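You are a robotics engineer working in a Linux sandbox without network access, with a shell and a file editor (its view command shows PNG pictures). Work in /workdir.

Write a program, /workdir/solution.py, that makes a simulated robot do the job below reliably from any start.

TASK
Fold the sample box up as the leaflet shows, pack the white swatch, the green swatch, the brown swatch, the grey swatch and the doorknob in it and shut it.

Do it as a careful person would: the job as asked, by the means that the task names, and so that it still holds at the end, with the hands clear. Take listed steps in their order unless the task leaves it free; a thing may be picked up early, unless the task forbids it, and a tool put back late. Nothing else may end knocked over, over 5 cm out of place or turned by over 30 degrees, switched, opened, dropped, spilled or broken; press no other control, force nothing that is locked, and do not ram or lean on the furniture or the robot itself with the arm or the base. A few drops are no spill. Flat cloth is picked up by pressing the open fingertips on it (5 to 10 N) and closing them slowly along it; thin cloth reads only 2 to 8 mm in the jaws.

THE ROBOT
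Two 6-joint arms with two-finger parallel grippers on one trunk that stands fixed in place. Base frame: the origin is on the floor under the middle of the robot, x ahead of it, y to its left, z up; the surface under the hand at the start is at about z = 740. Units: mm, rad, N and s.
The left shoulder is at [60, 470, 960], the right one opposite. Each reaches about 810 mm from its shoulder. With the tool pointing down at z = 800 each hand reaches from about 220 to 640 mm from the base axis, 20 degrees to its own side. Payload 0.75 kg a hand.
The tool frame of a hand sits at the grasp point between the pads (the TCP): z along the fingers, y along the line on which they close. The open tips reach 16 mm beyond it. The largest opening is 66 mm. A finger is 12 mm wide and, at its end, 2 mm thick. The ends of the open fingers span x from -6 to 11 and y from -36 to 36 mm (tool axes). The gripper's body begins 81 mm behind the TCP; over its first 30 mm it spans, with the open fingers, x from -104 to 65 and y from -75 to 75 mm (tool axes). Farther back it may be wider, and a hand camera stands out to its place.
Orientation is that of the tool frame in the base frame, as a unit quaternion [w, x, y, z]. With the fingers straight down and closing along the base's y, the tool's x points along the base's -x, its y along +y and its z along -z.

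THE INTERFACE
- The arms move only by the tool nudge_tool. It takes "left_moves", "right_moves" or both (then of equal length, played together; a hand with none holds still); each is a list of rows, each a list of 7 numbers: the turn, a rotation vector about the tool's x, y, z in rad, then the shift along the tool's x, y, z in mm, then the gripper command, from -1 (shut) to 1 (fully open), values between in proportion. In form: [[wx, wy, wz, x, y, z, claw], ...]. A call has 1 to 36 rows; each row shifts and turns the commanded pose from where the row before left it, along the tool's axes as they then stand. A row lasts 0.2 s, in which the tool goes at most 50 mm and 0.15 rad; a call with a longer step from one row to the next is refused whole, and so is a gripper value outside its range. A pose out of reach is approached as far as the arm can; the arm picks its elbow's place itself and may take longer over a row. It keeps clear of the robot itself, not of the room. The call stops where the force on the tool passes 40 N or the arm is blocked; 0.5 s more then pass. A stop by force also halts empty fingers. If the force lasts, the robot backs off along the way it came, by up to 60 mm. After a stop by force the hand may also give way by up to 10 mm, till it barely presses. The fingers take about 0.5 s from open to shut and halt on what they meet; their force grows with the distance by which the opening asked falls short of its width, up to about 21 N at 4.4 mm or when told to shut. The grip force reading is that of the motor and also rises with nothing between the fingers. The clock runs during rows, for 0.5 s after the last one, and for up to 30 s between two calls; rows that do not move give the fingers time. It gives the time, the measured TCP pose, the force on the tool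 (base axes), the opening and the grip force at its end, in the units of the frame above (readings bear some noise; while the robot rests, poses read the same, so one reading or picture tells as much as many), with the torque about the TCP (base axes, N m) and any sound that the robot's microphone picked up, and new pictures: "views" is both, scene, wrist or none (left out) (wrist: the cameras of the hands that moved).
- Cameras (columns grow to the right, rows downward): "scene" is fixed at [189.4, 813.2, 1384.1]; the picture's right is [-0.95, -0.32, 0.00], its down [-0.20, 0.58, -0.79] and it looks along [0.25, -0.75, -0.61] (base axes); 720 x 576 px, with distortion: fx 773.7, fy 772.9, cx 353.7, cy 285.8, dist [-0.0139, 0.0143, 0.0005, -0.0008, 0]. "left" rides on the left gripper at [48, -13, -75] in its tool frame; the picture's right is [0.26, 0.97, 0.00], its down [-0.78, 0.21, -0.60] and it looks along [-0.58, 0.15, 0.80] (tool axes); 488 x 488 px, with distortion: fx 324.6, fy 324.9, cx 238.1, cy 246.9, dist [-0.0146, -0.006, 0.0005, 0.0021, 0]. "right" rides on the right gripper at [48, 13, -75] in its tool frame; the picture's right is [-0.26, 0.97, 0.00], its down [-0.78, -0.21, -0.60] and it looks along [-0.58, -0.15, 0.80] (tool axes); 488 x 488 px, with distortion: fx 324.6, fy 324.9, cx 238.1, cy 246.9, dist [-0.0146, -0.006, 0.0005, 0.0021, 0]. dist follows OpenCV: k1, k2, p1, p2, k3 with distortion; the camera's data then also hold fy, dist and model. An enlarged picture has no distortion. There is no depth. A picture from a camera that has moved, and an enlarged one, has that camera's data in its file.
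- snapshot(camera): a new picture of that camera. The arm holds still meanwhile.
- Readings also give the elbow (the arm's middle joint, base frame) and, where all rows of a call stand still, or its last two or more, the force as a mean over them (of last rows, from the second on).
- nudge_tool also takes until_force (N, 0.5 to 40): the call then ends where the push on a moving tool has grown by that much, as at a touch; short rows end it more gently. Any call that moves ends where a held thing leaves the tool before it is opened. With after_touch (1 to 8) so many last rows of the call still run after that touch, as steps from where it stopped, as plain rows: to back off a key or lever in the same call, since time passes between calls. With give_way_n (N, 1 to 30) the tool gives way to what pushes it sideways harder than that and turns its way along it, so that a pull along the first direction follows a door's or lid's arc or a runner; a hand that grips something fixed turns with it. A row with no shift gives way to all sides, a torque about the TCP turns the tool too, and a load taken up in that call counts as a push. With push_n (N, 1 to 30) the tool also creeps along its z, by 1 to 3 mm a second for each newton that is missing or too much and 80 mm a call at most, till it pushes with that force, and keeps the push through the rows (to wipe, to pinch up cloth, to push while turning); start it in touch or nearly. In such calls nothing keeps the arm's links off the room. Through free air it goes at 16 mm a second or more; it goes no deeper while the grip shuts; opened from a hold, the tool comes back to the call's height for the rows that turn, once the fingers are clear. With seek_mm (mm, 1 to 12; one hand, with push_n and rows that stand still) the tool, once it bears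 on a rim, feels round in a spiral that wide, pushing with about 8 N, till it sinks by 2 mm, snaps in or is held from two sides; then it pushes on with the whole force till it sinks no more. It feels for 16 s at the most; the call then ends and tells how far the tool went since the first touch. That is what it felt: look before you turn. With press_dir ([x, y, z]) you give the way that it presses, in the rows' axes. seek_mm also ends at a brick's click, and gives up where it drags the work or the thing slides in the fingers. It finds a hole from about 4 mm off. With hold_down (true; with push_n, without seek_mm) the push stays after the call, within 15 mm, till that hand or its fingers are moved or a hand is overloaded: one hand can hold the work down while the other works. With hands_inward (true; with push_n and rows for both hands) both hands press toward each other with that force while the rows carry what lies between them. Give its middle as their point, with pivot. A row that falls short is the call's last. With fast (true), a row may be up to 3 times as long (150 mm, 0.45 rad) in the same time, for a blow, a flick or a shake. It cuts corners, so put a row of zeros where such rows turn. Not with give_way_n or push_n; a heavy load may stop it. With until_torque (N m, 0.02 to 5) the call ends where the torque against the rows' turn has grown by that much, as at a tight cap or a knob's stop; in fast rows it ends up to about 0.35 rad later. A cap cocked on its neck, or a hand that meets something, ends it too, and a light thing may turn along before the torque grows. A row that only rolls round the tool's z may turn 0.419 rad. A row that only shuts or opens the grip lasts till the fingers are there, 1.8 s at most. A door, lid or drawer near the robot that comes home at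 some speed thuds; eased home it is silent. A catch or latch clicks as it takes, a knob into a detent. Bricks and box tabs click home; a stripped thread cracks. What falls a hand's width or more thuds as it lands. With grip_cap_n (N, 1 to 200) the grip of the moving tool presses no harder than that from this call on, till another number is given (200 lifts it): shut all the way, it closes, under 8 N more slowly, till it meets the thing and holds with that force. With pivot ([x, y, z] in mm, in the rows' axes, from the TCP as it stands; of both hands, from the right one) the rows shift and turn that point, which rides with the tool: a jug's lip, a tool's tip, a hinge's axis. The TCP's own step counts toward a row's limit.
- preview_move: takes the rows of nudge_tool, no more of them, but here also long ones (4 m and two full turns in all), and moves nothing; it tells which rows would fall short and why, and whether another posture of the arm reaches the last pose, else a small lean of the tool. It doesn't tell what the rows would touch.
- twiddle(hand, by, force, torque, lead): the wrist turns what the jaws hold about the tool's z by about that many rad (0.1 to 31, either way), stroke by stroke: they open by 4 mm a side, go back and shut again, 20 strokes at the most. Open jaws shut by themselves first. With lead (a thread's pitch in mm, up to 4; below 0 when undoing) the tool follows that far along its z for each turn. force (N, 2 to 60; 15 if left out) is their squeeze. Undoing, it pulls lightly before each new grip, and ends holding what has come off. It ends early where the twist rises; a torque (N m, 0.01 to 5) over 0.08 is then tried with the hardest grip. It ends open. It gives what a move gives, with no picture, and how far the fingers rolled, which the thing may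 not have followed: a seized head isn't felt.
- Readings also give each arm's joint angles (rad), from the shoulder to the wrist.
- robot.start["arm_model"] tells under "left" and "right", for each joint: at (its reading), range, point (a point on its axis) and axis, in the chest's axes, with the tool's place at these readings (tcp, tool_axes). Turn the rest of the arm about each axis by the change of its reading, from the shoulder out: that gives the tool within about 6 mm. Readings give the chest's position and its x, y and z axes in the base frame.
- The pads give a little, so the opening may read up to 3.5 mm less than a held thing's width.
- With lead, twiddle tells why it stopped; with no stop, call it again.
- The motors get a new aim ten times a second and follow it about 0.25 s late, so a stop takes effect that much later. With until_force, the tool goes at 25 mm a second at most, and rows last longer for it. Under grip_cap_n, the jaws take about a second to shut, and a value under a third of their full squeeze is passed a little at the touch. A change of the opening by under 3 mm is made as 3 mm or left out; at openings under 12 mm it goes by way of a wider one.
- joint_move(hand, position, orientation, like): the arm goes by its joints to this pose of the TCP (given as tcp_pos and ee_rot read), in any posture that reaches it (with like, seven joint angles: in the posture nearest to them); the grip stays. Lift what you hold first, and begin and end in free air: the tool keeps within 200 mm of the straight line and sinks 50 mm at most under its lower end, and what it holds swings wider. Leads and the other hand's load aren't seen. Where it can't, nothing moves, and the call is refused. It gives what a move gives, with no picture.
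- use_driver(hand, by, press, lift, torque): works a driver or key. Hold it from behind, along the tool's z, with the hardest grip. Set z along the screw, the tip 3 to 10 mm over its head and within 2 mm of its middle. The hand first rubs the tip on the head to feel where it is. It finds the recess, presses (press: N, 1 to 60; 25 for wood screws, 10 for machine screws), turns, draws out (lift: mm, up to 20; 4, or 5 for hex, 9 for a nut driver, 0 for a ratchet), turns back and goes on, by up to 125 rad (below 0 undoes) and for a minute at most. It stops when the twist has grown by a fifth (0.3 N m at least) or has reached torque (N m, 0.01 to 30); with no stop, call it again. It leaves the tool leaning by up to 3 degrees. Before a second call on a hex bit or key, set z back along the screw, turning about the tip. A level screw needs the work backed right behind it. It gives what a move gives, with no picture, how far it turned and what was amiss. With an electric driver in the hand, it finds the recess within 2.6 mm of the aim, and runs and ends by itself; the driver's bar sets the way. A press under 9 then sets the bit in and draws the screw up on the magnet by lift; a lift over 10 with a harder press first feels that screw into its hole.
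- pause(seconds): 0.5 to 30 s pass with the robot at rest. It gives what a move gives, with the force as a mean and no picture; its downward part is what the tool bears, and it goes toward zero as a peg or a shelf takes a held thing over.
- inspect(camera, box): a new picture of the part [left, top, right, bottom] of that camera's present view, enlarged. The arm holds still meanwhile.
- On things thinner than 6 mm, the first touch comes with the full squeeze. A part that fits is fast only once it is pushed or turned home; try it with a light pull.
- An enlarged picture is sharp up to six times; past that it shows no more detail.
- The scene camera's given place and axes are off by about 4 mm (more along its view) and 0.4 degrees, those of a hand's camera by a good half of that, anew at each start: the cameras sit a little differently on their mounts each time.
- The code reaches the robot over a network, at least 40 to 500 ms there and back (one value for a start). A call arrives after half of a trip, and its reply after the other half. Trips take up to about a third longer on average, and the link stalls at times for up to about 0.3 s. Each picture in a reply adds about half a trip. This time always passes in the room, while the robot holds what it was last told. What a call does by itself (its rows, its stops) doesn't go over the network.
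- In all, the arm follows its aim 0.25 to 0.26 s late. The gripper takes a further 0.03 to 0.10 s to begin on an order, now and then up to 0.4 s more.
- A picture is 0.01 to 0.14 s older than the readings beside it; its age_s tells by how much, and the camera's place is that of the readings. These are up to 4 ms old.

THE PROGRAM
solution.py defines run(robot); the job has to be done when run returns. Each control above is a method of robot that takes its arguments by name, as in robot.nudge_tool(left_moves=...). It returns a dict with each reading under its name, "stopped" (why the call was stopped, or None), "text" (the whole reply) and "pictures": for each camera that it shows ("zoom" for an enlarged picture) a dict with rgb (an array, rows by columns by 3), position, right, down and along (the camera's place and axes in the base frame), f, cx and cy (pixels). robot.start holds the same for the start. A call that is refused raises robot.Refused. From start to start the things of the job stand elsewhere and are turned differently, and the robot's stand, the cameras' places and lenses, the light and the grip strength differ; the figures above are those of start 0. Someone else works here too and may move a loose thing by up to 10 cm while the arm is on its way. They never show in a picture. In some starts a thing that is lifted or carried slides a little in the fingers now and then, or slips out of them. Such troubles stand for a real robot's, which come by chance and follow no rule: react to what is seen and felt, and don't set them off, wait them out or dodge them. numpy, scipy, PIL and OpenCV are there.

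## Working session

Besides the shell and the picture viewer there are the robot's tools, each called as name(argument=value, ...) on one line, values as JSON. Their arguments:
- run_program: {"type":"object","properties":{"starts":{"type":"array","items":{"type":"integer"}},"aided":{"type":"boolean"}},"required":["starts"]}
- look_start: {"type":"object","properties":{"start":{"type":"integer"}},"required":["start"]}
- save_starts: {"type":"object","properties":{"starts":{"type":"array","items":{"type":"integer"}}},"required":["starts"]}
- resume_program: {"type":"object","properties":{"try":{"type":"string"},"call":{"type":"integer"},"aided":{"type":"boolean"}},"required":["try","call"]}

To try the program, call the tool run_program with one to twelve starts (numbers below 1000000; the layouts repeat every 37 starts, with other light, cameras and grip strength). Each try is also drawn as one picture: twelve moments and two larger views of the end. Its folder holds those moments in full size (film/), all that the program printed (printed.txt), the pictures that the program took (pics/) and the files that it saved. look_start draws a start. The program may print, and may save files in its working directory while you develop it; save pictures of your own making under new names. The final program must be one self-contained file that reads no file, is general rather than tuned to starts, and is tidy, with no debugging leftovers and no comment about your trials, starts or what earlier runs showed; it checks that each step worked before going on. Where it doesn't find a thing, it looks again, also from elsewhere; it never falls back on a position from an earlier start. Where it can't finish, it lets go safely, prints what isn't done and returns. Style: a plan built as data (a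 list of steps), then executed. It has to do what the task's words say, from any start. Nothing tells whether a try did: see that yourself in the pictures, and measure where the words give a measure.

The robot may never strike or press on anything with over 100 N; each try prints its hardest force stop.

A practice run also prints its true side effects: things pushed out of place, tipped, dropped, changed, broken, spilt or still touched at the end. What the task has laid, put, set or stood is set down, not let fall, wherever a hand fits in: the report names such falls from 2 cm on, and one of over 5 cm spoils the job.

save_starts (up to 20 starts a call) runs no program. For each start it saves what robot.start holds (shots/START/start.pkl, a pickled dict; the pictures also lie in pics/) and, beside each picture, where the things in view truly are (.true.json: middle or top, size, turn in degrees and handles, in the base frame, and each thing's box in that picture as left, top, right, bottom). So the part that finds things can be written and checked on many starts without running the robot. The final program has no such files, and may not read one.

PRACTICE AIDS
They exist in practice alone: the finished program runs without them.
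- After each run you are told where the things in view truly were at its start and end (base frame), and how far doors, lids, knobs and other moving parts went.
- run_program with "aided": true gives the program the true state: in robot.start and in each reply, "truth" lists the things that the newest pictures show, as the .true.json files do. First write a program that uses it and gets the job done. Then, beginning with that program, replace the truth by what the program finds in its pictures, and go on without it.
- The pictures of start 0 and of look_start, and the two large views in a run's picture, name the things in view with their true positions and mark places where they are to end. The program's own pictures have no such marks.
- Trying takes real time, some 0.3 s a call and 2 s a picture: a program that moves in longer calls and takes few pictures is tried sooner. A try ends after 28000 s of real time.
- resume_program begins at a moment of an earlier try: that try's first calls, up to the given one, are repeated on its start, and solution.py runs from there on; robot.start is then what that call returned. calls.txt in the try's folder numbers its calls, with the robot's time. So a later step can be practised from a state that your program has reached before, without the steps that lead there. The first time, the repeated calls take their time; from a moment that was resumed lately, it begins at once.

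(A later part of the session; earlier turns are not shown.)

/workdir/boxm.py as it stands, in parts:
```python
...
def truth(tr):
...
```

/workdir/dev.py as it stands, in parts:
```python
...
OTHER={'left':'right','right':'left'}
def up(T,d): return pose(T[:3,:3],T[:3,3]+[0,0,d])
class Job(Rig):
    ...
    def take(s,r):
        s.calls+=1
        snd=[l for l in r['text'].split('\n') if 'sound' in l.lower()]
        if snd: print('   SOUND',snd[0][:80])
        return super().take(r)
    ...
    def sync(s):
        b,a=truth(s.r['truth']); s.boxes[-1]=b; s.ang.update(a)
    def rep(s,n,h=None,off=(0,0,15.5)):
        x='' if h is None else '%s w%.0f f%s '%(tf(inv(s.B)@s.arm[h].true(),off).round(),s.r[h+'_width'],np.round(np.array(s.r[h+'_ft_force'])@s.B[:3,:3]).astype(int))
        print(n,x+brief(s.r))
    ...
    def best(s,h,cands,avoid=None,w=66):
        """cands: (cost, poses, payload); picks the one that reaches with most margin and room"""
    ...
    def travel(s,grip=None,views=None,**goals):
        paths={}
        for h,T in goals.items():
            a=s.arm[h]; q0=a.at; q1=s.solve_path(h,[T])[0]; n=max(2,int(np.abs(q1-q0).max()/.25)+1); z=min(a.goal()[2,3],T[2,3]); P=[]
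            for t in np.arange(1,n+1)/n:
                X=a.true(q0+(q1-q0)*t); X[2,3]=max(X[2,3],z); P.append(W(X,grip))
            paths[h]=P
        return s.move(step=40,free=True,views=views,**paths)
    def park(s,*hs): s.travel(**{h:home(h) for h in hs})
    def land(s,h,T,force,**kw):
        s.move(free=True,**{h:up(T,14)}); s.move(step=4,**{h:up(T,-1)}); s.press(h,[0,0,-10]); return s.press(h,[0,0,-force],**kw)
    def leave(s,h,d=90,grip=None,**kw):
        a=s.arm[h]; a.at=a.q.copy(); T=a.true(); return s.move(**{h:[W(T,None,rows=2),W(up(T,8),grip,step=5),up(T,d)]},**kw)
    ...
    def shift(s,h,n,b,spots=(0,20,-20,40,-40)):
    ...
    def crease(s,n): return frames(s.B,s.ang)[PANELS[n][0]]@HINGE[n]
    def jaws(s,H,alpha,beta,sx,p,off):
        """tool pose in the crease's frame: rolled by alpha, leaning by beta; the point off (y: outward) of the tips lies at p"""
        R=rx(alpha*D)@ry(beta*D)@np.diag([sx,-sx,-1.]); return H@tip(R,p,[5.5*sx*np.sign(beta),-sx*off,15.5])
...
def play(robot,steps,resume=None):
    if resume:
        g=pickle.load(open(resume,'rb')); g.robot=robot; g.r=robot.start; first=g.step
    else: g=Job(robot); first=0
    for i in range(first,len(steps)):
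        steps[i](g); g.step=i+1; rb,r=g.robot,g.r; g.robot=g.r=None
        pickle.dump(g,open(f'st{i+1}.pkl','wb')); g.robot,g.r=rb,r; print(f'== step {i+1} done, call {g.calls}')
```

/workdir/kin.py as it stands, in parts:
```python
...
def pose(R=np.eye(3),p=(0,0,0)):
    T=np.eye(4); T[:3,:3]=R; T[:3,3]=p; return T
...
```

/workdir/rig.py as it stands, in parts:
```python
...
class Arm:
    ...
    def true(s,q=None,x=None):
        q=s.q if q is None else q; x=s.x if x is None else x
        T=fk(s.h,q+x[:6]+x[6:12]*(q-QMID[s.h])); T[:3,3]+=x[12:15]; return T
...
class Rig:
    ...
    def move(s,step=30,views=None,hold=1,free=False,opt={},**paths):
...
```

```bash
cd /workdir; cat kin.py rig.py
```

```text
import numpy as np, cv2
from scipy.spatial.transform import Rotation as Rot
TABLE=740.
SHOULDER={'left':np.array([60.,470,960]),'right':np.array([60.,-470,960])}
SIGN={'left':np.array([-1,1,1,-1,1,-1.]),'right':np.ones(6)}
UP,FORE,HAND,BEND=305.86,300.,199.74,0.196
QMIN=np.array([-3.054,-1.815,0.035,-3.054,-1.8326,-3.054]); QMAX=np.array([3.054,1.2217,3.1067,3.054,2.199,3.054])
def rz(a): c,s=np.cos(a),np.sin(a); return np.array([[c,-s,0],[s,c,0],[0,0,1.]])
def ry(a): c,s=np.cos(a),np.sin(a); return np.array([[c,0,s],[0,1.,0],[-s,0,c]])
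def rx(a): c,s=np.cos(a),np.sin(a); return np.array([[1.,0,0],[0,c,-s],[0,s,c]])
def rv(w): return cv2.Rodrigues(np.asarray(w,float))[0]
def lg(R): return Rot.from_matrix(R).as_rotvec()
def unit(v): v=np.asarray(v,float); return v/np.linalg.norm(v)
def pose(R=np.eye(3),p=(0,0,0)):
    T=np.eye(4); T[:3,:3]=R; T[:3,3]=p; return T
def inv(T): return pose(T[:3,:3].T,-T[:3,:3].T@T[:3,3])
def tf(T,P): return np.asarray(P,float)@T[:3,:3].T+T[:3,3]
def chain(h,q):
    A=rz(q[0]); e=SHOULDER[h]+A@ry(q[1]+BEND)[:,2]*UP
    B=A@ry(q[1]+q[2]); w=e+B[:,2]*FORE
    C=B@rz(q[3]); R=C@ry(q[4])@rz(q[5])
    pts=np.array([SHOULDER[h],SHOULDER[h],e,w,w,w]); ax=np.array([[0,0,1.],A[:,1],A[:,1],B[:,2],C[:,1],R[:,2]])
    return pose(R,w+R[:,2]*HAND),pts,ax
def fk(h,q): return chain(h,q)[0]
def jac(h,q):
    T,p,a=chain(h,q); return np.vstack([np.cross(a,T[:3,3]-p).T,a.T])
def ik(h,T,near=None):
    R=T[:3,:3]; w=T[:3,3]-R[:,2]*HAND-SHOULDER[h]
    a=np.arctan2(w[1],w[0]); r=np.hypot(w[0],w[1]); d=np.hypot(r,w[2])
    if d>UP+FORE-0.5: return None
    el=np.arctan2(r,w[2])
    t1=el-np.arccos((UP**2+d*d-FORE**2)/(2*UP*d)); t2=el+np.arccos((FORE**2+d*d-UP**2)/(2*FORE*d))
    M=(rz(a)@ry(t2)).T@R
    q5=np.arccos(np.clip(M[2,2],-1,1)); q4=np.arctan2(M[1,2],M[0,2]); q6=np.arctan2(M[2,1],-M[2,0])
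    wr=lambda x:(x+np.pi)%(2*np.pi)-np.pi
    c=[np.array([a,t1-BEND,t2-t1+BEND,q4,q5,q6]),np.array([a,t1-BEND,t2-t1+BEND,wr(q4+np.pi),-q5,wr(q6+np.pi)])]
    if near is None: return c[0]
    return min(c,key=lambda q:np.abs(q-near).sum())
def joints(r,h): return np.delete(np.array(r[h+'_joint angles']),2)*SIGN[h]
def read(r,h):
    w,x,y,z=r[h+'_ee_rot']; return pose(Rot.from_quat([x,y,z,w]).as_matrix(),r[h+'_tcp_pos'])
def lerp(A,B,t): return pose(A[:3,:3]@rv(lg(A[:3,:3].T@B[:3,:3])*t),A[:3,3]*(1-t)+B[:3,3]*t)
def aim(z,x):
    z=unit(z); x=unit(np.asarray(x,float)-z*np.dot(x,z)); return np.column_stack([x,np.cross(z,x),z])
def campose(p): return pose(np.column_stack([p['right'],p['down'],p['along']]),p['position'])
def project(p,C,P):
    X=tf(inv(C),P); z=np.maximum(X[...,2],1e-3); x=X[...,0]/z; y=X[...,1]/z
    if 'dist' in p:
        k1,k2,p1,p2,_=p['dist']; r=np.minimum(x*x+y*y,3); g=1+k1*r+k2*r*r
        x,y=x*g+2*p1*x*y+p2*(r+2*x*x),y*g+p1*(r+2*y*y)+2*p2*x*y
    return np.stack([x*p['f']+p['cx'],y*p.get('fy',p['f'])+p['cy']],-1)
from vis import *
from scipy.optimize import least_squares
D=np.pi/180
QMID={h:np.array([-.9*SIGN[h][0]*-1*-1,.4,1.6,0,1.1,0]) for h in SIGN}
QMID={'left':np.array([-.9,.4,1.6,0,1.1,0]),'right':np.array([.9,.4,1.6,0,1.1,0])}
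SIG=np.r_[np.array([2,1.2,1.2,4,2,4])*D,[.004]*6,[1.]*3,[.2*D]*3,[1.3]*3]
LOCAL=np.array([.09,.09,.14,.18,.16,.2])*D
def small(x): return pose(rv(x[:3]),x[3:6])
def delta(T): return np.r_[lg(T[:3,:3]),T[:3,3]]
def flat(b): return pose(rz(b[2]),[b[0],b[1],TABLE])
def servo(h,q):
    T,p,a=chain(h,q); u=unit(p[2]-p[1]); f=unit(p[3]-p[2]); n=np.cross(a[1],u); fx=np.cross(a[4],f); z,x=T[:3,2],T[:3,0]
    t=lambda v,j:v[0]*a[j][1]-v[1]*a[j][0]
    sag=np.array([0,t(-1.155*u-.294*n-.413*f-.076*fx-.2*z-.037*x,1),t(-.255*f+.216*fx-.071*z+.196*x,2),t(-.424*z+.06*x,3),t(-.084*z-.039*x,4),t(-.257*x,5)])
    return sag*D,np.array([0,1.188*(t(.5*u+.3*f,1)-.6),0,0,0,0])*D
KP=np.array([110,280,300,80,80,20.])*1000
class W:
    def __init__(s,T,grip=None,force=(0,0,0),step=None,rows=1): s.T,s.grip,s.force,s.step,s.rows=T,grip,np.array(force,float),step,rows
class Arm:
    def __init__(s,h,r):
        s.h=h; s.x=np.zeros(21); s.grip=1.; s.play=np.array([.29,.79,.46,.14,.11,.31])*D; s.bias=np.zeros(6)
        s.P=np.diag(np.r_[[3.]*3,[.4*D]*3,np.array([.05,.08,.06,.04,.03,.06])*D,LOCAL]**2)
        s.q=joints(r,h); s.cmd=fk(h,s.q+servo(h,s.q)[0]); s.want=s.q.copy(); s.at=s.q.copy(); s.force=np.zeros(3); s.lead=np.zeros(6); s.sent=s.q.copy(); s.mount=inv(read(r,h))@campose(r['pictures'][h])
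    def learn(s,before,free):
        keep=np.exp(-np.linalg.norm(s.q-before)/.7); F=np.r_[np.ones(12),[keep]*6]
        s.bias*=keep; s.P=s.P*np.outer(F,F)+np.diag(np.r_[np.array([.3]*3+[.04*D]*3)**2*(1-keep),np.zeros(6),LOCAL**2*(1-keep**2)])
        ok=(np.abs(s.lead)>.99)&((s.q-before)*s.lead>.25*D)
        if not free or not ok.any(): return
        c=np.array([380,0,850.]); sag,extra=servo(s.h,s.q); X=np.block([[np.eye(3),-np.cross(np.eye(3),s.cmd[:3,3]-c).T*-1],[np.zeros((3,3)),np.eye(3)]])
        X[:3,3:]=np.cross(np.eye(3),s.cmd[:3,3]-c).T
        H=np.c_[-np.linalg.pinv(jac(s.h,s.q)*np.r_[1,1,1,200,200,200][:,None],1e-2)@(X*np.r_[1,1,1,200,200,200][:,None]),np.diag(s.lead),np.eye(6)][ok]
        e=(s.sent-s.q-sag-(s.play+extra)*s.lead-s.bias)[ok]
        K=s.P@H.T@np.linalg.inv(H@s.P@H.T+np.eye(ok.sum())*(.08*D)**2); d=K@e; s.P=s.P-K@H@s.P
        s.cmd=pose(rv(d[3:6]),c+d[:3]-rv(d[3:6])@c)@s.cmd; s.play=s.play+d[6:12]; s.bias=s.bias+d[12:]
    def true(s,q=None,x=None):
        q=s.q if q is None else q; x=s.x if x is None else x
        T=fk(s.h,q+x[:6]+x[6:12]*(q-QMID[s.h])); T[:3,3]+=x[12:15]; return T
    def cam(s,q=None,x=None):
        return s.true(q,x)@s.mount@small((s.x if x is None else x)[15:])
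    def motor(s,T,near):
        q=ik(s.h,pose(T[:3,:3],T[:3,3]-s.x[12:15]),near+s.x[:6])
        if q is None: raise ValueError(f'{s.h} out of reach {T[:3,3].round()}')
        q=(q-s.x[:6]+s.x[6:12]*QMID[s.h])/(1+s.x[6:12])
        if (q<QMIN+.01).any() or (q>QMAX-.01).any(): raise ValueError(f'{s.h} joint limit {(q/D).round()}')
        return q
    def aimed(s): return s.true(s.want)
    def goal(s): return s.true(s.at)
    def row(s,q,g,force):
        s.at=q; s.force=force; J=jac(s.h,q); q=q+(J[:3].T@force+J[3:].T@np.cross(fk(s.h,q)[:3,2]*15.5,force))/KP
        s.lead=np.clip(s.lead+(q-s.want)/(.04*D),-1,1); s.want=q; s.grip=g; sag,extra=servo(s.h,q)
        s.sent=q+sag+(s.play+extra)*s.lead+s.bias
        T=fk(s.h,s.sent); d=delta(inv(s.cmd)@T); s.cmd=T
        return [*map(float,d),float(g)]
class Rig:
    def __init__(s,robot):
        s.robot=robot; s.r=robot.start; s.arm={h:Arm(h,s.r) for h in SIGN}; s.obs=[]; s.boxes=[]; s.fixed=[]
    def take(s,r):
        s.r=r
        for h,a in s.arm.items():
            if h+'_tcp_pos' in r:
                q=joints(r,h); T=read(r,h); J=jac(h,q); e=np.r_[T[:3,3]-fk(h,q)[:3,3],lg(T[:3,:3]@fk(h,q)[:3,:3].T)]
                W=np.diag([1/.08]*3+[1/.0012]*3); A=np.vstack([W@J,np.eye(6)/.0012])
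                a.q=q+np.linalg.lstsq(A,np.r_[W@e,np.zeros(6)],rcond=None)[0]
        return r
    def move(s,step=30,views=None,hold=1,free=False,opt={},**paths):
        paths={h:[w if isinstance(w,W) else W(w) for w in (p if isinstance(p,list) else [p])] for h,p in paths.items()}
        seq={h:[] for h in paths}; last={h:W(s.arm[h].goal(),s.arm[h].grip,s.arm[h].force) for h in paths}
        for k in range(max(map(len,paths.values()))):
            nxt={}; n=1
            for h,p in paths.items():
                w=p[min(k,len(p)-1)]; nxt[h]=W(last[h].T if w.T is None else w.T,last[h].grip if w.grip is None else w.grip,w.force); st=w.step or step
                d=delta(inv(last[h].T)@nxt[h].T); n=max(n,w.rows,int(np.ceil(max(np.linalg.norm(d[3:])/st,np.linalg.norm(d[:3])/min(.115,st*.01)))))
            for h in paths:
                A,B=last[h],nxt[h]
                seq[h]+=[W(lerp(A.T,B.T,t),A.grip+(B.grip-A.grip)*t,A.force+(B.force-A.force)*t) for t in np.arange(1,n+1)/n]
            last=nxt
        rows={}
        for h in paths:
            a=s.arm[h]; rows[h]=[]; q=a.at
            for w in seq[h]+seq[h][-1:]*hold: q=a.motor(w.T,q); rows[h].append((q,w.grip,w.force))
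        n=len(rows[h]); before={h:s.arm[h].q.copy() for h in paths}
        for h in paths:
            a=s.arm[h]; e=a.want-a.q; a.lead=np.clip(a.lead+np.where(np.abs(e)>.1*D,e,0)/(.04*D),-1,1)
        for i in range(0,n,36):
            kw={h+'_moves':[s.arm[h].row(*x) for x in rows[h][i:i+36]] for h in paths}
            if views and i+36>=n: kw['views']=views
            r=s.take(s.robot.nudge_tool(**kw,**opt))
            if r['stopped']:
                print('STOP',r['stopped'][:110])
                for h in paths: a=s.arm[h]; a.cmd=fk(h,a.q); a.want=a.q.copy(); a.at=a.q.copy(); a.lead[:]=0; a.force=np.zeros(3)
                return r
        for h in paths: s.arm[h].learn(before[h],free)
        return r
    def press(s,h,force,**kw):
        a=s.arm[h]; a.at=a.q.copy(); return s.move(**{h:W(None,None,force,rows=3)},**kw)
    def observe(s,h,p,k=-1,wide=False):
        a=s.arm[h]; f=fit_cam(p,a.cam(),flat(s.boxes[k]))
        if f is None or f['rms']>.5 or f['n']<40: print('bad view',h,f and (f['n'],f['rms'])); return None
        cov=np.linalg.inv(f['H']/.6**2+np.diag([1/.05**2]*3+[1/15.**2]*3))+np.diag([(.05*D)**2]*3+[.3**2]*3)
        s.obs.append((h,a.q.copy(),k%len(s.boxes),inv(flat(s.boxes[k]))@f['C'],np.linalg.cholesky(np.linalg.inv(cov)).T))
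        s.solve(); return f
    def relocate(s,h,p):
        s.boxes.append(s.boxes[-1].copy()); return s.observe(h,p)
    def solve(s):
        def res(x):
            X={'left':x[:21],'right':x[21:42]}; B=x[42:].reshape(-1,3)
            return np.concatenate([W@delta(inv(flat(B[k])@Z)@s.arm[h].cam(q,X[h])) for h,q,k,Z,W in s.obs]+[x[:21]/SIG,x[21:42]/SIG]+[(B[k]-b)/sg for k,(b,sg) in enumerate(s.fixed)])
        r=least_squares(res,np.r_[s.arm['left'].x,s.arm['right'].x,np.ravel(s.boxes)],method='lm',x_scale=np.r_[SIG,SIG,[1,1,.01]*len(s.boxes)],xtol=1e-4,ftol=1e-4)
        s.arm['left'].x=r.x[:21]; s.arm['right'].x=r.x[21:42]; s.boxes=list(r.x[42:].reshape(-1,3)); s.cost=2*r.cost
def truth_box(tr):
    T={t['name']:t for t in tr}; b=T['sample box']; a=(b['yaw']%360-180)*D
    if 'sample box inner wall' in T and 'sample box lid' in T and abs(T['sample box back wall']['now'])<2 and abs(T['sample box front wall']['now'])<2:
        d=np.array(T['sample box inner wall']['centre'])-np.array(T['sample box lid']['centre']); a=np.arctan2(d[1],d[0])-np.pi/2
    return np.array([*b['centre'][:2],a])
SHORT={'right side':'nS','left side':'fS','right front ear':'nFE','left front ear':'fFE','right back ear':'nBE','left back ear':'fBE','front wall':'F','wall top':'T','inner wall':'I','back wall':'B','lid':'L','right lid wing':'nW','left lid wing':'fW','lid flap':'LF'}
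def brief(r):
    o=[]
    for t in r.get('truth',[]):
        n=t['name']
        if n=='sample box': o.insert(0,'box%s y%.0f t%s'%([int(v) for v in t['centre']],t['yaw']%360-180,t['tilt']))
        elif 'now' in t and abs(t['now'])>.4: o.append('%s=%.0f'%(SHORT.get(n[11:],n),t['now']))
    return ' '.join(o)
DOWN=np.array([0,0,-1.])
def home(h): return pose(aim(DOWN,[-1,0,0]),[300,330 if h=='left' else -330,980])
def calibrate(g):
    b=truth_box(g.robot.start['truth']); g.boxes=[b]; g.fixed=[(b,np.array([.5,.5,.2*D]))]; B=flat(b)
    g.move(left=home('left'),right=home('right'),step=36,free=True)
    for h,sg,v0 in (('left',1,60),('right',-1,-170)):
        for p,look in [((-90,sg*130,230),(0,0,0)),((-120,sg*10,180),(0,0,0)),((0,sg*130,170),(-20,sg*10,0)),((-70,sg*80,130),(-50,sg*20,0))]:
            p=tf(B,np.add(p,[0,v0,0])); look=tf(B,np.add(look,[0,v0,0])); rad=unit((p-SHOULDER[h])*[1,1,0])
            T=pose(aim(DOWN+.2*rad,p-look),p)
            r=g.move(step=36,views='wrist',free=True,**{h:T}); g.observe(h,r['pictures'][h])
        g.move(step=36,free=True,**{h:home(h)})
    for h,a in g.arm.items(): print(h,(a.x[:6]/D).round(1),a.x[18:].round(1),(a.play/D).round(2))
    print('cost',round(g.cost,1))
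def tip(R,p,off=(0,0,15.5)): return pose(R,np.asarray(p,float)-R@np.asarray(off,float))
```

```bash
cd /workdir; cat boxm.py dev.py solution.py
```

```text
from rig import *
def _m(poly,su,sv=1): return np.array(poly,float)*[su,sv]
def _sym(half): h=np.array(half,float); return np.vstack([h,h[::-1]*[-1,1]])
# name: parent, outward direction, hinge offset along it, outline in the flat blank
PANELS={'floor':(None,None,0,_sym([(106.5,91.5),(106.5,-91.5)])),
 'front':('floor',(0,1),91.5,_sym([(107.5,142.7),(107.5,91.5)])),
 'top':('front',(0,1),142.7,_sym([(103.8,149.5),(103.8,142.7)])),
 'inner':('top',(0,1),149.5,_sym([(42,199.6),(44,202.7),(74,202.7),(76,199.6),(100.8,199.6),(103.5,149.5)])),
 'back':('floor',(0,-1),91.5,_sym([(107.5,-91.5),(107.5,-142.6)])),
 'lid':('back',(0,-1),142.6,_sym([(102,-142.6),(102,-315.3)])),
 'tuck':('lid',(0,-1),315.3,_sym([(96,-315.3),(85,-358)]))}
for n,su in (('near',-1),('far',1)):
    PANELS[n+' side']=('floor',(su,0),106.5,_m([(106.5,88.2),(157.5,88.2),(157.5,-88.2),(106.5,-88.2)],su))
    PANELS[n+' front ear']=(n+' side',(0,1),88.2,_m([(109.7,88.2),(109.7,149.3),(145.6,149.3),(155.5,129.5),(155.5,88.2)],su))
    PANELS[n+' back ear']=(n+' side',(0,-1),88.2,_m([(109.7,-88.2),(109.7,-147),(146,-147),(155.5,-127),(155.5,-88.2)],su))
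    PANELS[n+' wing']=('lid',(su,0),102,_m([(102,-147),(110,-149.5),(122.7,-158.3),(135.3,-176.2),(144.5,-195),(144.5,-293),(102,-308)],su))
def hinge(n):
    """x along the crease, y out along the flat flap, z the inner face's normal"""
    _,d,o,_=PANELS[n]; y=np.array([*d,0.]); return pose(np.column_stack([np.cross(y,[0,0,1]),y,[0,0,1]]),y*o+[0,0,1.5])
HINGE={n:hinge(n) for n in PANELS if n!='floor'}
def frames(B,ang):
    F={'floor':B}
    for n,H in HINGE.items(): F[n]=F[PANELS[n][0]]@H@pose(rx(ang.get(n,0)*D))@inv(H)
    return F
TRUE={'right side':'near side','left side':'far side','right front ear':'near front ear','left front ear':'far front ear','right back ear':'near back ear','left back ear':'far back ear','front wall':'front','wall top':'top','inner wall':'inner','back wall':'back','lid':'lid','right lid wing':'near wing','left lid wing':'far wing','lid flap':'tuck'}
def truth(tr):
    T={t['name']:t for t in tr}; b=T['sample box']; a=(b['yaw']%360-180)*D; c=np.array(b['centre'][:2],float); ang={}; best=60
    for k,n in TRUE.items():
        t=T.get('sample box '+k)
        if t:
            ang[n]=t['now']; d=np.array(t['centre'][:2])-c
            if n in('front','top','inner','back','lid','tuck') and np.hypot(*d)>best:
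                best=np.hypot(*d); e=(np.arctan2(d[1],d[0])-np.pi/2-a+np.pi/2)%np.pi-np.pi/2; a2=a+np.clip(e,-.5*D,.5*D)
    return np.array([*c,a2 if best>60 else a]),ang
def balls(h,T,q,w=66):
    L=[(x,s*(w/2+y),z,r) for s in(-1,1) for x,y,z,r in[(0,2,11,5),(0,6,-3,8),(-1,11,-20,13),(-3,15,-42,19),(-4,14,-62,20)]]
    L+=[(0,y,-87,22) for y in(-55,-20,20,55)]+[(0,0,-120,36),(0,0,-160,36),(0,0,-200,42),(54,-13*SIGN[h][0]*-1,-85,16),(30,0,-100,15),(-60,0,-115,28),(-95,0,-117,28)]
    L=np.array(L,float); p=chain(h,q)[1]
    arm=[np.r_[p[3]+(p[2]-p[3])*t,r] for t,r in((.2,48),(.4,48),(.6,35),(.8,35),(1,45))]
    return np.vstack([np.c_[tf(T,L[:,:3]),L[:,3]],arm])
def gap(A,B): return (np.linalg.norm(A[:,None,:3]-B[None,:,:3],axis=2)-A[:,None,3]-B[None,:,3]).min()
def room(A,easel=600):
    x,z,r=A[:,0],A[:,2],A[:,3]; big=r>10
    return min((np.hypot(np.maximum(x-180,0),np.maximum(z-833,0))-r).min(),(z-TABLE-r)[big].min()+8,(easel+(z-TABLE)*.3-x-r).min()+15)
from boxm import *
import pickle,itertools
np.set_printoptions(precision=1,suppress=True,linewidth=200)
OTHER={'left':'right','right':'left'}
def up(T,d): return pose(T[:3,:3],T[:3,3]+[0,0,d])
class Job(Rig):
    def __init__(s,robot):
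        super().__init__(robot); s.ang={}; s.calls=0; s.claim={h:None for h in SIGN}
    def take(s,r):
        s.calls+=1
        snd=[l for l in r['text'].split('\n') if 'sound' in l.lower()]
        if snd: print('   SOUND',snd[0][:80])
        return super().take(r)
    @property
    def B(s): return flat(s.boxes[-1])
    def sync(s):
        b,a=truth(s.r['truth']); s.boxes[-1]=b; s.ang.update(a)
    def rep(s,n,h=None,off=(0,0,15.5)):
        x='' if h is None else '%s w%.0f f%s '%(tf(inv(s.B)@s.arm[h].true(),off).round(),s.r[h+'_width'],np.round(np.array(s.r[h+'_ft_force'])@s.B[:3,:3]).astype(int))
        print(n,x+brief(s.r))
    def solve_path(s,h,Ts):
        a=s.arm[h]; qs=[]; q=None
        try:
            for T in Ts: q=a.motor(T,np.array([0,0,0,0,1.,0])+(ik(h,T) if ik(h,T) is not None else 0) if q is None else q); qs.append(q)
        except ValueError: return None
        qs=np.array(qs)
        return None if len(qs)>1 and np.abs(np.diff(qs,axis=0)).max()>2 else qs
    def best(s,h,cands,avoid=None,w=66):
        """cands: (cost, poses, payload); picks the one that reaches with most margin and room"""
        out=[]
        for cost,Ts,pay in cands:
            qs=s.solve_path(h,Ts)
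            if qs is None: continue
            m=min((qs-QMIN).min(),(QMAX-qs).min(),np.abs(qs[:,4]).min()-.15,(qs[:,2].min()-.35)/2)/D
            A=np.vstack([balls(h,T,q,w) for T,q in zip(Ts,qs)]); c=room(A); o=60 if avoid is None else gap(A,avoid)
            out.append((cost+max(0,15-m)*.6+max(0,20-c)*1.+max(0,40-o)*.5,(round(m),round(c),round(o)),A,pay))
        if not out: raise RuntimeError(h+' cannot reach')
        b=min(out,key=lambda t:t[0]); return b
    def travel(s,grip=None,views=None,**goals):
        paths={}
        for h,T in goals.items():
            a=s.arm[h]; q0=a.at; q1=s.solve_path(h,[T])[0]; n=max(2,int(np.abs(q1-q0).max()/.25)+1); z=min(a.goal()[2,3],T[2,3]); P=[]
            for t in np.arange(1,n+1)/n:
                X=a.true(q0+(q1-q0)*t); X[2,3]=max(X[2,3],z); P.append(W(X,grip))
            paths[h]=P
        return s.move(step=40,free=True,views=views,**paths)
    def park(s,*hs): s.travel(**{h:home(h) for h in hs})
    def land(s,h,T,force,**kw):
        s.move(free=True,**{h:up(T,14)}); s.move(step=4,**{h:up(T,-1)}); s.press(h,[0,0,-10]); return s.press(h,[0,0,-force],**kw)
    def leave(s,h,d=90,grip=None,**kw):
        a=s.arm[h]; a.at=a.q.copy(); T=a.true(); return s.move(**{h:[W(T,None,rows=2),W(up(T,8),grip,step=5),up(T,d)]},**kw)
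    def holds(s,h,spots):
        C=[]
        for k,p in enumerate(spots):
            p=tf(s.B,[*p,3]); rad=np.arctan2(*(p-SHOULDER[h])[1::-1])
            for t,da,roll in itertools.product((10,20,30,40),(-40,0,40),(0,90,-90,150,-150)):
                R=rz(rad+da*D)@ry(np.pi-t*D)@rz(roll*D); low=np.abs(R[2,:2])@[5.5,2]; T=tip(R,p+[0,0,low])
                C.append((k*.3+t*.08+abs(roll)*.005,[up(T,70),T],T))
        return C
    def hold(s,h,spots,avoid,force=20):
        c,m,A,T=s.best(h,s.holds(h,spots),avoid,0); print('hold',h,m,tf(inv(s.B)@T,[0,0,15.5]))
        s.travel(grip=-1,**{h:up(T,70)}); s.land(h,T,force); s.claim[h]=A; s.rep('held',h)
    def shift(s,h,n,b,spots=(0,20,-20,40,-40)):
        th=s.ang[n]; M=flat(b)@inv(s.B); C=[]
        for (i,x),beta,sx in itertools.product(enumerate(spots),(0,10,-10,20,-20),(1,-1)):
            T=s.jaws(s.crease(n),th-90,beta,sx,rx(th*D)@[x,24,0],0); C.append((i*.3+abs(beta)*.15,[up(T,60),T,M@T,up(M@T,60)],T))
        _,m,A,T=s.best(h,C,None,40); print('shift',m); T=inv(s.B)@T
        s.travel(grip=.3,views='wrist',**{h:up(s.B@T,60)}); s.sync(); b0=s.boxes[-1]
        s.move(step=12,free=True,**{h:s.B@T}); s.move(hold=3,opt=dict(grip_cap_n=200),**{h:W(None,-1,rows=3)}); s.rep('pinched',h)
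        s.move(step=8,**{h:[up(flat(b0+(b-b0)*t)@T,1) for t in np.linspace(0,1,5)]}); s.rep('moved',h)
        s.move(views='wrist',**{h:[W(None,.3,rows=3),up(flat(b)@T,60)]}); s.sync(); s.rep('shifted')
    def side(s,h,n,spots,holdspots,upto=135):
        s.prise(h,n,51,spots)
        _,m,A,P=s.best(h,s.pushes(n,51,spots,upto)); print('push',m)
        s.hold(OTHER[h],holdspots,np.vstack([A,s.body(h)])); s.sync(); _,m,A,P=s.best(h,s.pushes(n,51,spots,upto),s.claim[OTHER[h]]); s.push(h,P,n)
    def body(s,h): a=s.arm[h]; return balls(h,a.true(),a.q,s.r[h+'_width'])
    def free(s,h): s.leave(h); s.claim[h]=None; s.park(h)
    def crease(s,n): return frames(s.B,s.ang)[PANELS[n][0]]@HINGE[n]
    def jaws(s,H,alpha,beta,sx,p,off):
        """tool pose in the crease's frame: rolled by alpha, leaning by beta; the point off (y: outward) of the tips lies at p"""
        R=rx(alpha*D)@ry(beta*D)@np.diag([sx,-sx,-1.]); return H@tip(R,p,[5.5*sx*np.sign(beta),-sx*off,15.5])
    def stroke(s,H,k,r,th0,th1,a0=-2.6,amax=32):
        """poses and openings that carry the flap's end from th0 to th1 while the inner tip stays on the parent"""
        x,beta,sx,d=k; out=[]
        end=lambda th:(rx(th*D)@[0,r,-1.5]+[0,d,-1.5])[1:]
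        E=end(th0); h=max(0,(rx(-a0*D)@[0,*E])[2])
        for th in np.linspace(th0,th1,max(2,int((th1-th0)/6)+1)):
            E=end(th); rho=np.hypot(*E); al=np.clip(np.arctan2(E[1],E[0])/D-np.arcsin(min(1,h/rho))/D,a0,amax)
            _,y,z=rx(-al*D)@[0,*E]; w=y-z*np.tan(5*D); out.append((s.jaws(H,al,beta,sx,[x,-d,1],-w/2),w,al,th))
        return out
    def prise(s,h,n,r,spots,cap=12,bias=2,press=25,d=None,seq=(28,46)):
        d=59.5-r if d is None else d
        def path(k):
            H=s.crease(n); P=[s.jaws(H,a,k[1],k[2],[k[0],-d,1.5],-w/2) for a,w in((-2.6,66),(15,66),(32,66))]
            return [up(P[0],50)]+P
        _,m,A,k=s.best(h,[(i*.3+abs(beta)*.15,path((x,beta,sx,d)),(x,beta,sx,d)) for i,x in enumerate(spots) for beta in(0,8,-8,16,-16,24,-24) for sx in(1,-1)],s.claim[OTHER[h]])
        print('prise',n,m,k); P=path(k); s.travel(grip=1,views='wrist',**{h:P[0]}); s.sync(); P=path(k); H=s.crease(n)
        s.land(h,P[1],press); f=np.array([0,0,-press]); G=lambda w:np.clip(w/33-1,-1,1); th0=s.ang.get(n,0)+(s.ang['inner'] if n=='top' else 0); a0=-2.6; arm=s.arm[h]
        def seat():
            p=tf(inv(H)@arm.true(),[5.5*k[2]*np.sign(k[1]),k[2]*33,15.5]); return H@pose(p=[p[0]-k[0],0,p[2]-1]),-p[1]
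        for i in range(3):
            m=np.array(s.r[h+'_moment'])@H[:3,0]/(press*.033); H2,d2=seat(); print('  bal %.2f d %.1f dz %.1f'%(m,d2,H2[2,3]-H[2,3]))
            if -.7<m<.05: break
            a0+=np.clip((m+.3)*.9,-.8,1); s.move(**{h:W(s.jaws(H2,a0,k[1],k[2],[k[0],-d2,1],-33),1,f,rows=2)})
        H,d=seat(); k=(*k[:3],d)
        for th1 in seq:
            S=s.stroke(H,k,r,th0,th1,a0); fb=f-H[:3,1]*bias
            s.move(hold=3,step=3,opt=dict(grip_cap_n=cap),**{h:[W(S[0][0],G(S[0][1]-10),fb,rows=2)]}); s.rep(' shut g%.0f'%s.r[h+'_finger_force'],h)
            s.move(step=4,hold=8,views='wrist',**{h:[W(T,G(w-10),fb) for T,w,al,th in S[1:]]}); s.rep(' up %.0f a%.0f w%.0f'%(th1,S[-1][2],S[-1][1]),h)
            s.move(step=5,views='wrist',**{h:[W(s.jaws(H,S[-1][2],k[1],k[2],[k[0],-d,1],-33),1,f),W(s.jaws(H,a0,k[1],k[2],[k[0],-d,1],-33),1,f,step=8)]}); s.sync(); th0=s.ang[n]+(s.ang['inner'] if n=='top' else 0); s.rep(' set',h)
        s.leave(h,60)
    def pushes(s,n,r,spots,upto,stiff=4.4,tilts=(0,-12,-24,12)):
        C=[]; H=s.crease(n); th0=s.ang[n]
        for (i,x),beta,sx,al in itertools.product(enumerate(spots),(0,10,-10,20,-20,30,-30),(1,-1),tilts):
            P=[]; lap0=min(17,r*np.sin(th0*D)-3); a=al
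            for k,th in enumerate([th0]+list(np.linspace(th0,upto,14))):
                lap=np.interp(th,[th0,85],[lap0,min(lap0,11)]); pad=min(th,85+al) if 0 else max(th,85+al)
                a=al+max(0,th-110)*.8*(al<0); pad=max(th,85+a)
                p=rx(th*D)@[0,r,-1.5]-rx(pad*D)@[0,lap,0]+[x,6*(k==0),0]
                f=H[:3,:3]@rx(th*D)@[0,0,stiff*min(th-th0,.43*th+7)/(r-lap*(th>85+a))]
                P.append(W(s.jaws(H,a,beta,sx,p,33),1,f))
            C.append((i*.3+abs(beta)*.12+al*.05,[up(P[0].T,50)]+[w.T for w in P[::2]],P))
        return C
    def push(s,h,P,n,wait=6):
        s.travel(grip=1,**{h:up(P[0].T,50)}); s.move(free=True,**{h:P[0]}); s.move(step=5,views='wrist',**{h:P[1:]}); s.rep('pushed',h)
        print('  lag',s.crease(n)[:3,:3].T@(s.arm[h].goal()-s.arm[h].true())[:3,3]); s.take(s.robot.pause(seconds=wait)); s.rep(' held')
        back=[W(w.T,1,w.force*.4) for w in P[-3:5:-2]]; T=pose(back[-1].T[:3,:3],back[-1].T[:3,3]+s.crease(n)[:3,1]*8)
        s.move(step=10,views='wrist',**{h:back+[T,W(up(T,50),step=30)]}); s.sync(); s.rep('set')
def ear(s,h,n,upto=135,wait=5):
    H=s.crease(n); th0=s.ang.get(n,0); up_=np.sign(H[2,0]); C=[]
    for beta,sx,ph in itertools.product((0,10,-10,20,-20),(1,-1),(0,25,50)):
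        P=[]
        for k,th in enumerate([th0]+list(np.linspace(th0,upto,14))):
            turn=np.clip(th,ph,upto-ph); E=H@pose(rx(th*D)); nrm=(H@pose(rx(turn*D)))[:3,2]; nrm=unit(nrm*[1,1,0])
            R=aim(DOWN,np.cross(nrm,DOWN)*sx); rad=unit((H[:3,3]-SHOULDER[h])*[1,1,0]); R=rv(np.cross(DOWN,rad)*beta*D)@R
            p=tf(E,[up_*(106.5+20),36,-1.5-7*(k==0)]); sg=-np.sign(R[:,1]@nrm)
            pad=np.array([[x,sg*y,z] for x,y,z in((6,33,15.5),(-5,33,15.5),(14,35.8,-16),(-17,35.8,-16))]); out=((pad-[0,sg*33,15.5])@R.T@E[:3,2]).max()
            P.append(W(tip(R,p-E[:3,2]*out,[0,sg*33,15.5]),1,E[:3,2]*1.2*min(th-th0,.43*th+7)/36))
        C.append((abs(beta)*.2+ph*.1,[up(P[0].T,60)]+[w.T for w in P[::2]],P))
    return C
def ear_go(s,h,n,wait=5):
    s.sync(); _,m,A,P=s.best(h,ear(s,h,n),s.claim[OTHER[h]]); print('ear',n,m)
    s.travel(grip=1,**{h:up(P[0].T,60)}); s.move(free=True,step=15,**{h:P[0]}); s.move(step=10,views='wrist',**{h:P[1:]}); s.rep('pushed',h); s.take(s.robot.pause(seconds=wait))
    back=[W(w.T,1) for w in P[-3:6:-2]]
    s.move(step=14,views='wrist',**{h:back+[W(up(back[-1].T,60),step=30)]}); s.sync(); s.rep('set')
def play(robot,steps,resume=None):
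    if resume:
        g=pickle.load(open(resume,'rb')); g.robot=robot; g.r=robot.start; first=g.step
    else: g=Job(robot); first=0
    for i in range(first,len(steps)):
        steps[i](g); g.step=i+1; rb,r=g.robot,g.r; g.robot=g.r=None
        pickle.dump(g,open(f'st{i+1}.pkl','wb')); g.robot,g.r=rb,r; print(f'== step {i+1} done, call {g.calls}')
import sys; sys.path.insert(0,'/workdir')
from dev import *
HS=[(0,-60),(0,-120),(0,-160),(0,-200)]
def run(robot):
    play(robot,[0,0,0,lambda g:g.side('left','far side',[-40,-60,-70],HS),lambda g:(ear_go(g,'left','near front ear'),ear_go(g,'left','far front ear'))],'/workdir/runs/019_start0/st3.pkl')
```

```bash
cd /workdir; cat vis.py mont.py; ls start0/pics runs/021_start0 runs/021_start0/film pics; cat start0/pics/000_scene.true.json 2>/dev/null | head -c 3000; ls shots/0 shots/0/pics
```

```text
from kin import *
HALF=[(0,199.6),(42,199.6),(44,202.7),(74,202.7),(76,199.6),(100.8,199.6),(103.8,142.8),(109.7,142.8),(109.7,149.3),(145.6,149.3),(155.5,129.5),(155.5,88.2),(157.5,88.2),
(157.5,-88.2),(155.5,-88.2),(155.5,-127),(146,-147),(110,-147),(110,-149.5),(122.7,-158.3),(135.3,-176.2),(144.5,-195),(144.5,-293),(102,-308),(102,-315.3),(96,-315.3),(85,-358),(0,-358)]
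def outline(half=None):
    h=np.array(HALF if half is None else half,float); return np.vstack([h,(h*[-1,1])[-2:0:-1]])
def samples(poly,step=5.,minlen=10):
    P=[];N=[];I=[]
    for i,(a,b) in enumerate(zip(poly,np.roll(poly,-1,0))):
        L=np.linalg.norm(b-a)
        if L<minlen: continue
        d=(b-a)/L; k=max(1,int((L-4)/step))
        for t in (np.arange(k)+.5)/k: P.append(a+d*(2+t*(L-4))); N.append([-d[1],d[0]]); I.append(i)
    return np.array(P),np.array(N),np.array(I)
def redness(p):
    a=cv2.GaussianBlur(p['rgb'].astype('f4'),(0,0),0.8)
    return (a[...,0]-a[...,1])/(a.sum(-1)+20)
def grab(im,xy): return cv2.remap(im,xy[...,0].astype('f4'),xy[...,1].astype('f4'),cv2.INTER_LINEAR,borderMode=cv2.BORDER_CONSTANT,borderValue=np.nan)
def edges(im,xy,n,rng):
    t=np.arange(-rng-6,rng+6.01,0.5); v=grab(im,xy[:,None]+n[:,None]*t[None,:,None])
    k=12
    ins=(v[:,:-2*k]+v[:,3:-2*k+3]+v[:,6:-2*k+6])/3; out=(v[:,2*k:]+v[:,2*k-3:-3]+v[:,2*k-6:-6])/3
    g=v[:,k-2:-k-2]-v[:,k+2:-k+2]
    sc=np.where((ins>0.018)&(out<-0.018),g,0); sc=np.nan_to_num(sc)
    tt=t[k:-k]; j=np.argmax(sc*(1-0.4*np.abs(tt)/rng),1); i=np.arange(len(xy))
    jj=np.clip(j[:,None]+np.arange(-3,4),0,len(tt)-1); w=np.nan_to_num(g[i[:,None],jj]); w=np.maximum(w-0.5*w.max(1,keepdims=True),0)+1e-9
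    return (tt[jj]*w).sum(1)/w.sum(1), sc[i,j]>0.015
def fit_cam(p,C,B,half=None):
    im=redness(p); P2,N2,I=samples(outline(half)); N=np.c_[N2,0*N2[:,0]]
    C=inv(B)@C
    for rng in [45,45,30,20,12,8,5,3,3,2]:
        facing=((C[:2,3]-P2)*N2).sum(1)>0
        P=np.c_[P2,np.where(facing,0,3.)]
        xy=project(p,C,P); d=project(p,C,P+np.c_[N2[:,1],-N2[:,0],0*N2[:,0]])-xy; n=np.c_[-d[:,1],d[:,0]]; n/=np.linalg.norm(n,axis=1,keepdims=True)+1e-9
        n*=np.sign(((project(p,C,P+N)-xy)*n).sum(1))[:,None]
        e,ok=edges(im,xy,n,rng); ok&=tf(inv(C),P)[:,2]>30
        if ok.sum()<15: return None
        J=np.stack([((project(p,C@pose(rv(x[:3]*1e-4),x[3:]*.01),P)-xy)*n).sum(1) for x in np.eye(6)],1)/([1e-4]*3+[.01]*3)
        x=np.zeros(6); prior=np.diag([1/.05**2]*3+[1/15.**2]*3)*(rng/3)**2*(1 if rng>4 else .05)
        for it in range(6):
            w=ok/(1+((e-J@x)/(rng/4))**2); H=J.T@(J*w[:,None]); x=np.linalg.solve(H+prior,J.T@(w*e))
        C=C@pose(rv(x[:3]),x[3:])
    res=e-J@x
    return dict(P=P[ok],q=(xy+n*e[:,None])[ok],nn=n[ok],C=B@C,n=ok.sum(),rms=np.sqrt((res[ok]**2).mean()),H=H,res=res,ok=ok,I=I,xy=xy,mm=res/np.maximum(((project(p,C,P+N)-project(p,C,P))*n).sum(1),1e-3))
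import cv2,numpy as np,glob,sys
# usage: mont.py run cols width names...
run=sys.argv[1]
if run=='last': run=sorted(glob.glob('runs/*'))[-1]
elif not run.startswith('runs'): run=sorted(glob.glob(f'runs/{run}*'))[-1]
cols=int(sys.argv[2]); W=int(sys.argv[3]); fs=[]
for n in sys.argv[4:]: fs+=sorted(glob.glob(f'{run}/pics/{n}.png') or glob.glob(f'{run}/film/{n}.png') or glob.glob(f'{run}/{n}.png'))
ims=[]
for f in fs:
    m=cv2.imread(f); k=W/m.shape[1]; m=cv2.resize(m,None,fx=k,fy=k,interpolation=cv2.INTER_AREA if k<1 else cv2.INTER_CUBIC)
    m=(255*(m/255.)**.8).astype('u1'); cv2.putText(m,f.split('/')[-1][:-4],(3,14),0,.5,(0,255,255),1); ims.append(m)
H=max(m.shape[0] for m in ims); ims=[np.pad(m,((0,H-m.shape[0]),(0,W-m.shape[1]),(0,0))) for m in ims]
while len(ims)%cols: ims.append(ims[0]*0)
cv2.imwrite('/tmp/a.png',np.vstack([np.hstack(ims[i:i+cols]) for i in range(0,len(ims),cols)]))
pics:

runs/021_start0:
calls.txt
film
film.png
pics
printed.txt
solution.py
st4.pkl
st5.pkl

runs/021_start0/film:
00_107s.png
01_116s.png
02_123s.png
03_132s.png
04_139s.png
05_148s.png
06_170s.png
07_180s.png
08_194s.png
09_205s.png
10_218s.png
11_220s.png

start0/pics:
000_left.json
000_left.png
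000_right.json
000_right.png
000_scene.json
000_scene.png
shots/0:
pics
start.pkl

shots/0/pics:
000_left.json
000_left.png
000_left.true.json
000_right.json
000_right.png
000_right.true.json
000_scene.json
000_scene.png
000_scene.true.json
```

View /workdir/start0/pics/000_scene.png

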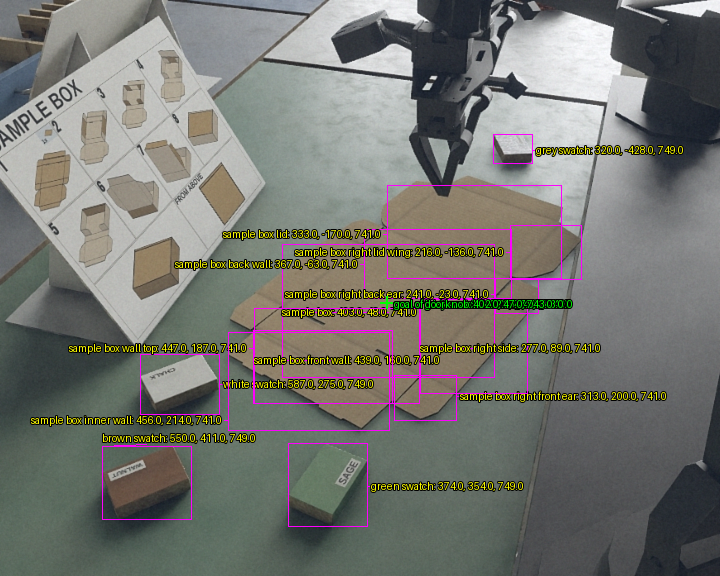

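```bash
cd /workdir; cat > dev2.py <<'EOF'
from dev import *
import dev
G=lambda w:float(np.clip(w/33-1,-1,1))
FLAP={'near side':(51,8.5),'far side':(51,8.5),'near wing':(42.5,11),'far wing':(42.5,11),'tuck':(42.7,11),'top':(53.5,6.5)}
def angle(s,n): return s.ang.get(n,0)+(s.ang.get('inner',0) if n=='top' else 0)
def stroke(r,d,th0,th1,a0,amax):
    end=lambda th:(rx(th*D)@[0,r,-1.5]+[0,d,-1.5])[1:]
    h=max(0,(rx(-a0*D)@[0,*end(th0)])[2]); out=[]
    for th in np.linspace(th0,th1,max(2,int((th1-th0)/6)+1)):
        E=end(th); al=np.clip(np.arctan2(E[1],E[0])/D-np.arcsin(min(1,h/np.hypot(*E)))/D,a0,amax)
        _,y,z=rx(-al*D)@[0,*E]; out.append((al,y-z*np.tan(5*D),th))
    return out
def fold(s,h,n,spots,cap=12,bias=2,press=25,seq=(20,55,95,131),holds=(3,3,3,6),amax=46,betas=(0,6,-6,12,-12)):
    r,d=FLAP[n]; arm=s.arm[h]; crease=lambda:s.crease(n)@pose(p=[0,3.4*(n=='top'),0])
    def path(k):
        P=[s.jaws(crease(),a,k[1],k[2],[k[0],-d,1.5],-w/2) for a,w in((-2.6,66),(20,66),(amax,50),(amax,0))]
        return [up(P[0],50)]+P
    _,m,A,k=s.best(h,[(i*.3+abs(beta)*.5,path((x,beta,sx)),(x,beta,sx)) for i,x in enumerate(spots) for beta in betas for sx in(1,-1)],s.claim[OTHER[h]])
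    x,beta,sx=k; P=path(k); s.travel(grip=1,views='wrist',**{h:P[0]}); s.sync(); P=path(k); H=crease()
    print('fold',n,m,k,'reach %.0f'%np.hypot(*(P[1][:3,3]-SHOULDER[h])[:2]))
    s.land(h,P[1],press); f=np.array([0,0,-press]); th0=angle(s,n); a0=-2.6
    def seat():
        T=inv(H)@arm.true(); p=tf(T,[5.5*sx*np.sign(beta),sx*s.r[h+'_width']/2,15.5]); return p,np.arctan2(-sx*T[2,1],-sx*T[1,1])/D
    def at(H,al,w): return s.jaws(H,al,beta,sx,[x,-d,1],-w/2)
    for i in range(3):
        m=np.array(s.r[h+'_moment'])@H[:3,0]/(press*.033); p,al=seat(); print('  bal %.2f tip %s al %.1f'%(m,p,al))
        H2=H@pose(p=[p[0]-x,p[1]+d,p[2]-1])
        if -.7<m<.05 or i==2: break
        a0+=np.clip((m+.3)*.9,-.8,1); s.move(**{h:W(at(H2,a0,66),1,f,rows=2)})
    H=H@pose(p=[p[0]-x,0,p[2]-1]); d=-p[1]
    for th1,wait in zip(seq,holds):
        S=stroke(r,d,th0,th1,a0,amax); fb=f-H[:3,1]*bias
        s.move(hold=3,step=3,opt=dict(grip_cap_n=cap),**{h:[W(at(H,*S[0][:2]),G(S[0][1]-10),fb,rows=2)]}); w0=s.r[h+'_width']
        s.move(step=6,hold=2,views='wrist',**{h:[W(at(H,al,w),G(w-10),fb) for al,w,th in S[1:]]}); p,al=seat(); a1=angle_now(s,n); w1=s.r[h+'_width']
        s.take(s.robot.pause(seconds=wait)); a2=angle_now(s,n); fz=np.array(s.r[h+'_ft_force'])@H[:3,:3]; g=s.r[h+'_finger_force']
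        last=th1==seq[-1]
        s.move(step=8,views='wrist',**{h:[W(at(H,S[-1][0],min(66,S[-1][1]+25)),G(S[-1][1]+25),f),W(at(H,a0,66),1,f)]}); s.sync(); th0=angle(s,n)
        print('  %d: shut w%.0f/%.0f up w%.0f/%.0f al%.0f/%.0f tip%s f%s g%.0f th %.0f %.0f set %.0f'%(th1,w0,S[0][1],w1,S[-1][1],al,S[-1][0],p[1:],fz[1:].round(),g,a1,a2,th0))
        if th0<2: break
    s.leave(h,70); s.rep('done')
def angle_now(s,n):
    a=truth(s.r['truth'])[1]; return a.get(n,np.nan)+(a.get('inner',0) if n=='top' else 0)
EOF
cat > solution.py <<'EOF'
import sys; sys.path.insert(0,'/workdir')
from dev2 import *
def run(robot):
    play(robot,[0,lambda g:fold(g,'left','near side',[0,20,40,-20]),
      lambda g:g.shift('left','near side',np.array([395,55,0.])),
      lambda g:fold(g,'left','top',[0,-15,15]),
      lambda g:(g.park('left'),fold(g,'right','near wing',[-240,-260,-220])),
      lambda g:fold(g,'right','tuck',[0,-20,20]),
      lambda g:(g.park('right'),g.shift('left','near side',np.array([350,70,0.]))),
      lambda g:fold(g,'left','far side',[-30,-50,-70]),
      lambda g:(g.park('left'),fold(g,'right','far wing',[240,260,220]),g.park('right')),
      ],'/workdir/runs/015_start0/st1.pkl')
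EOF
```

```text
(no output)
```

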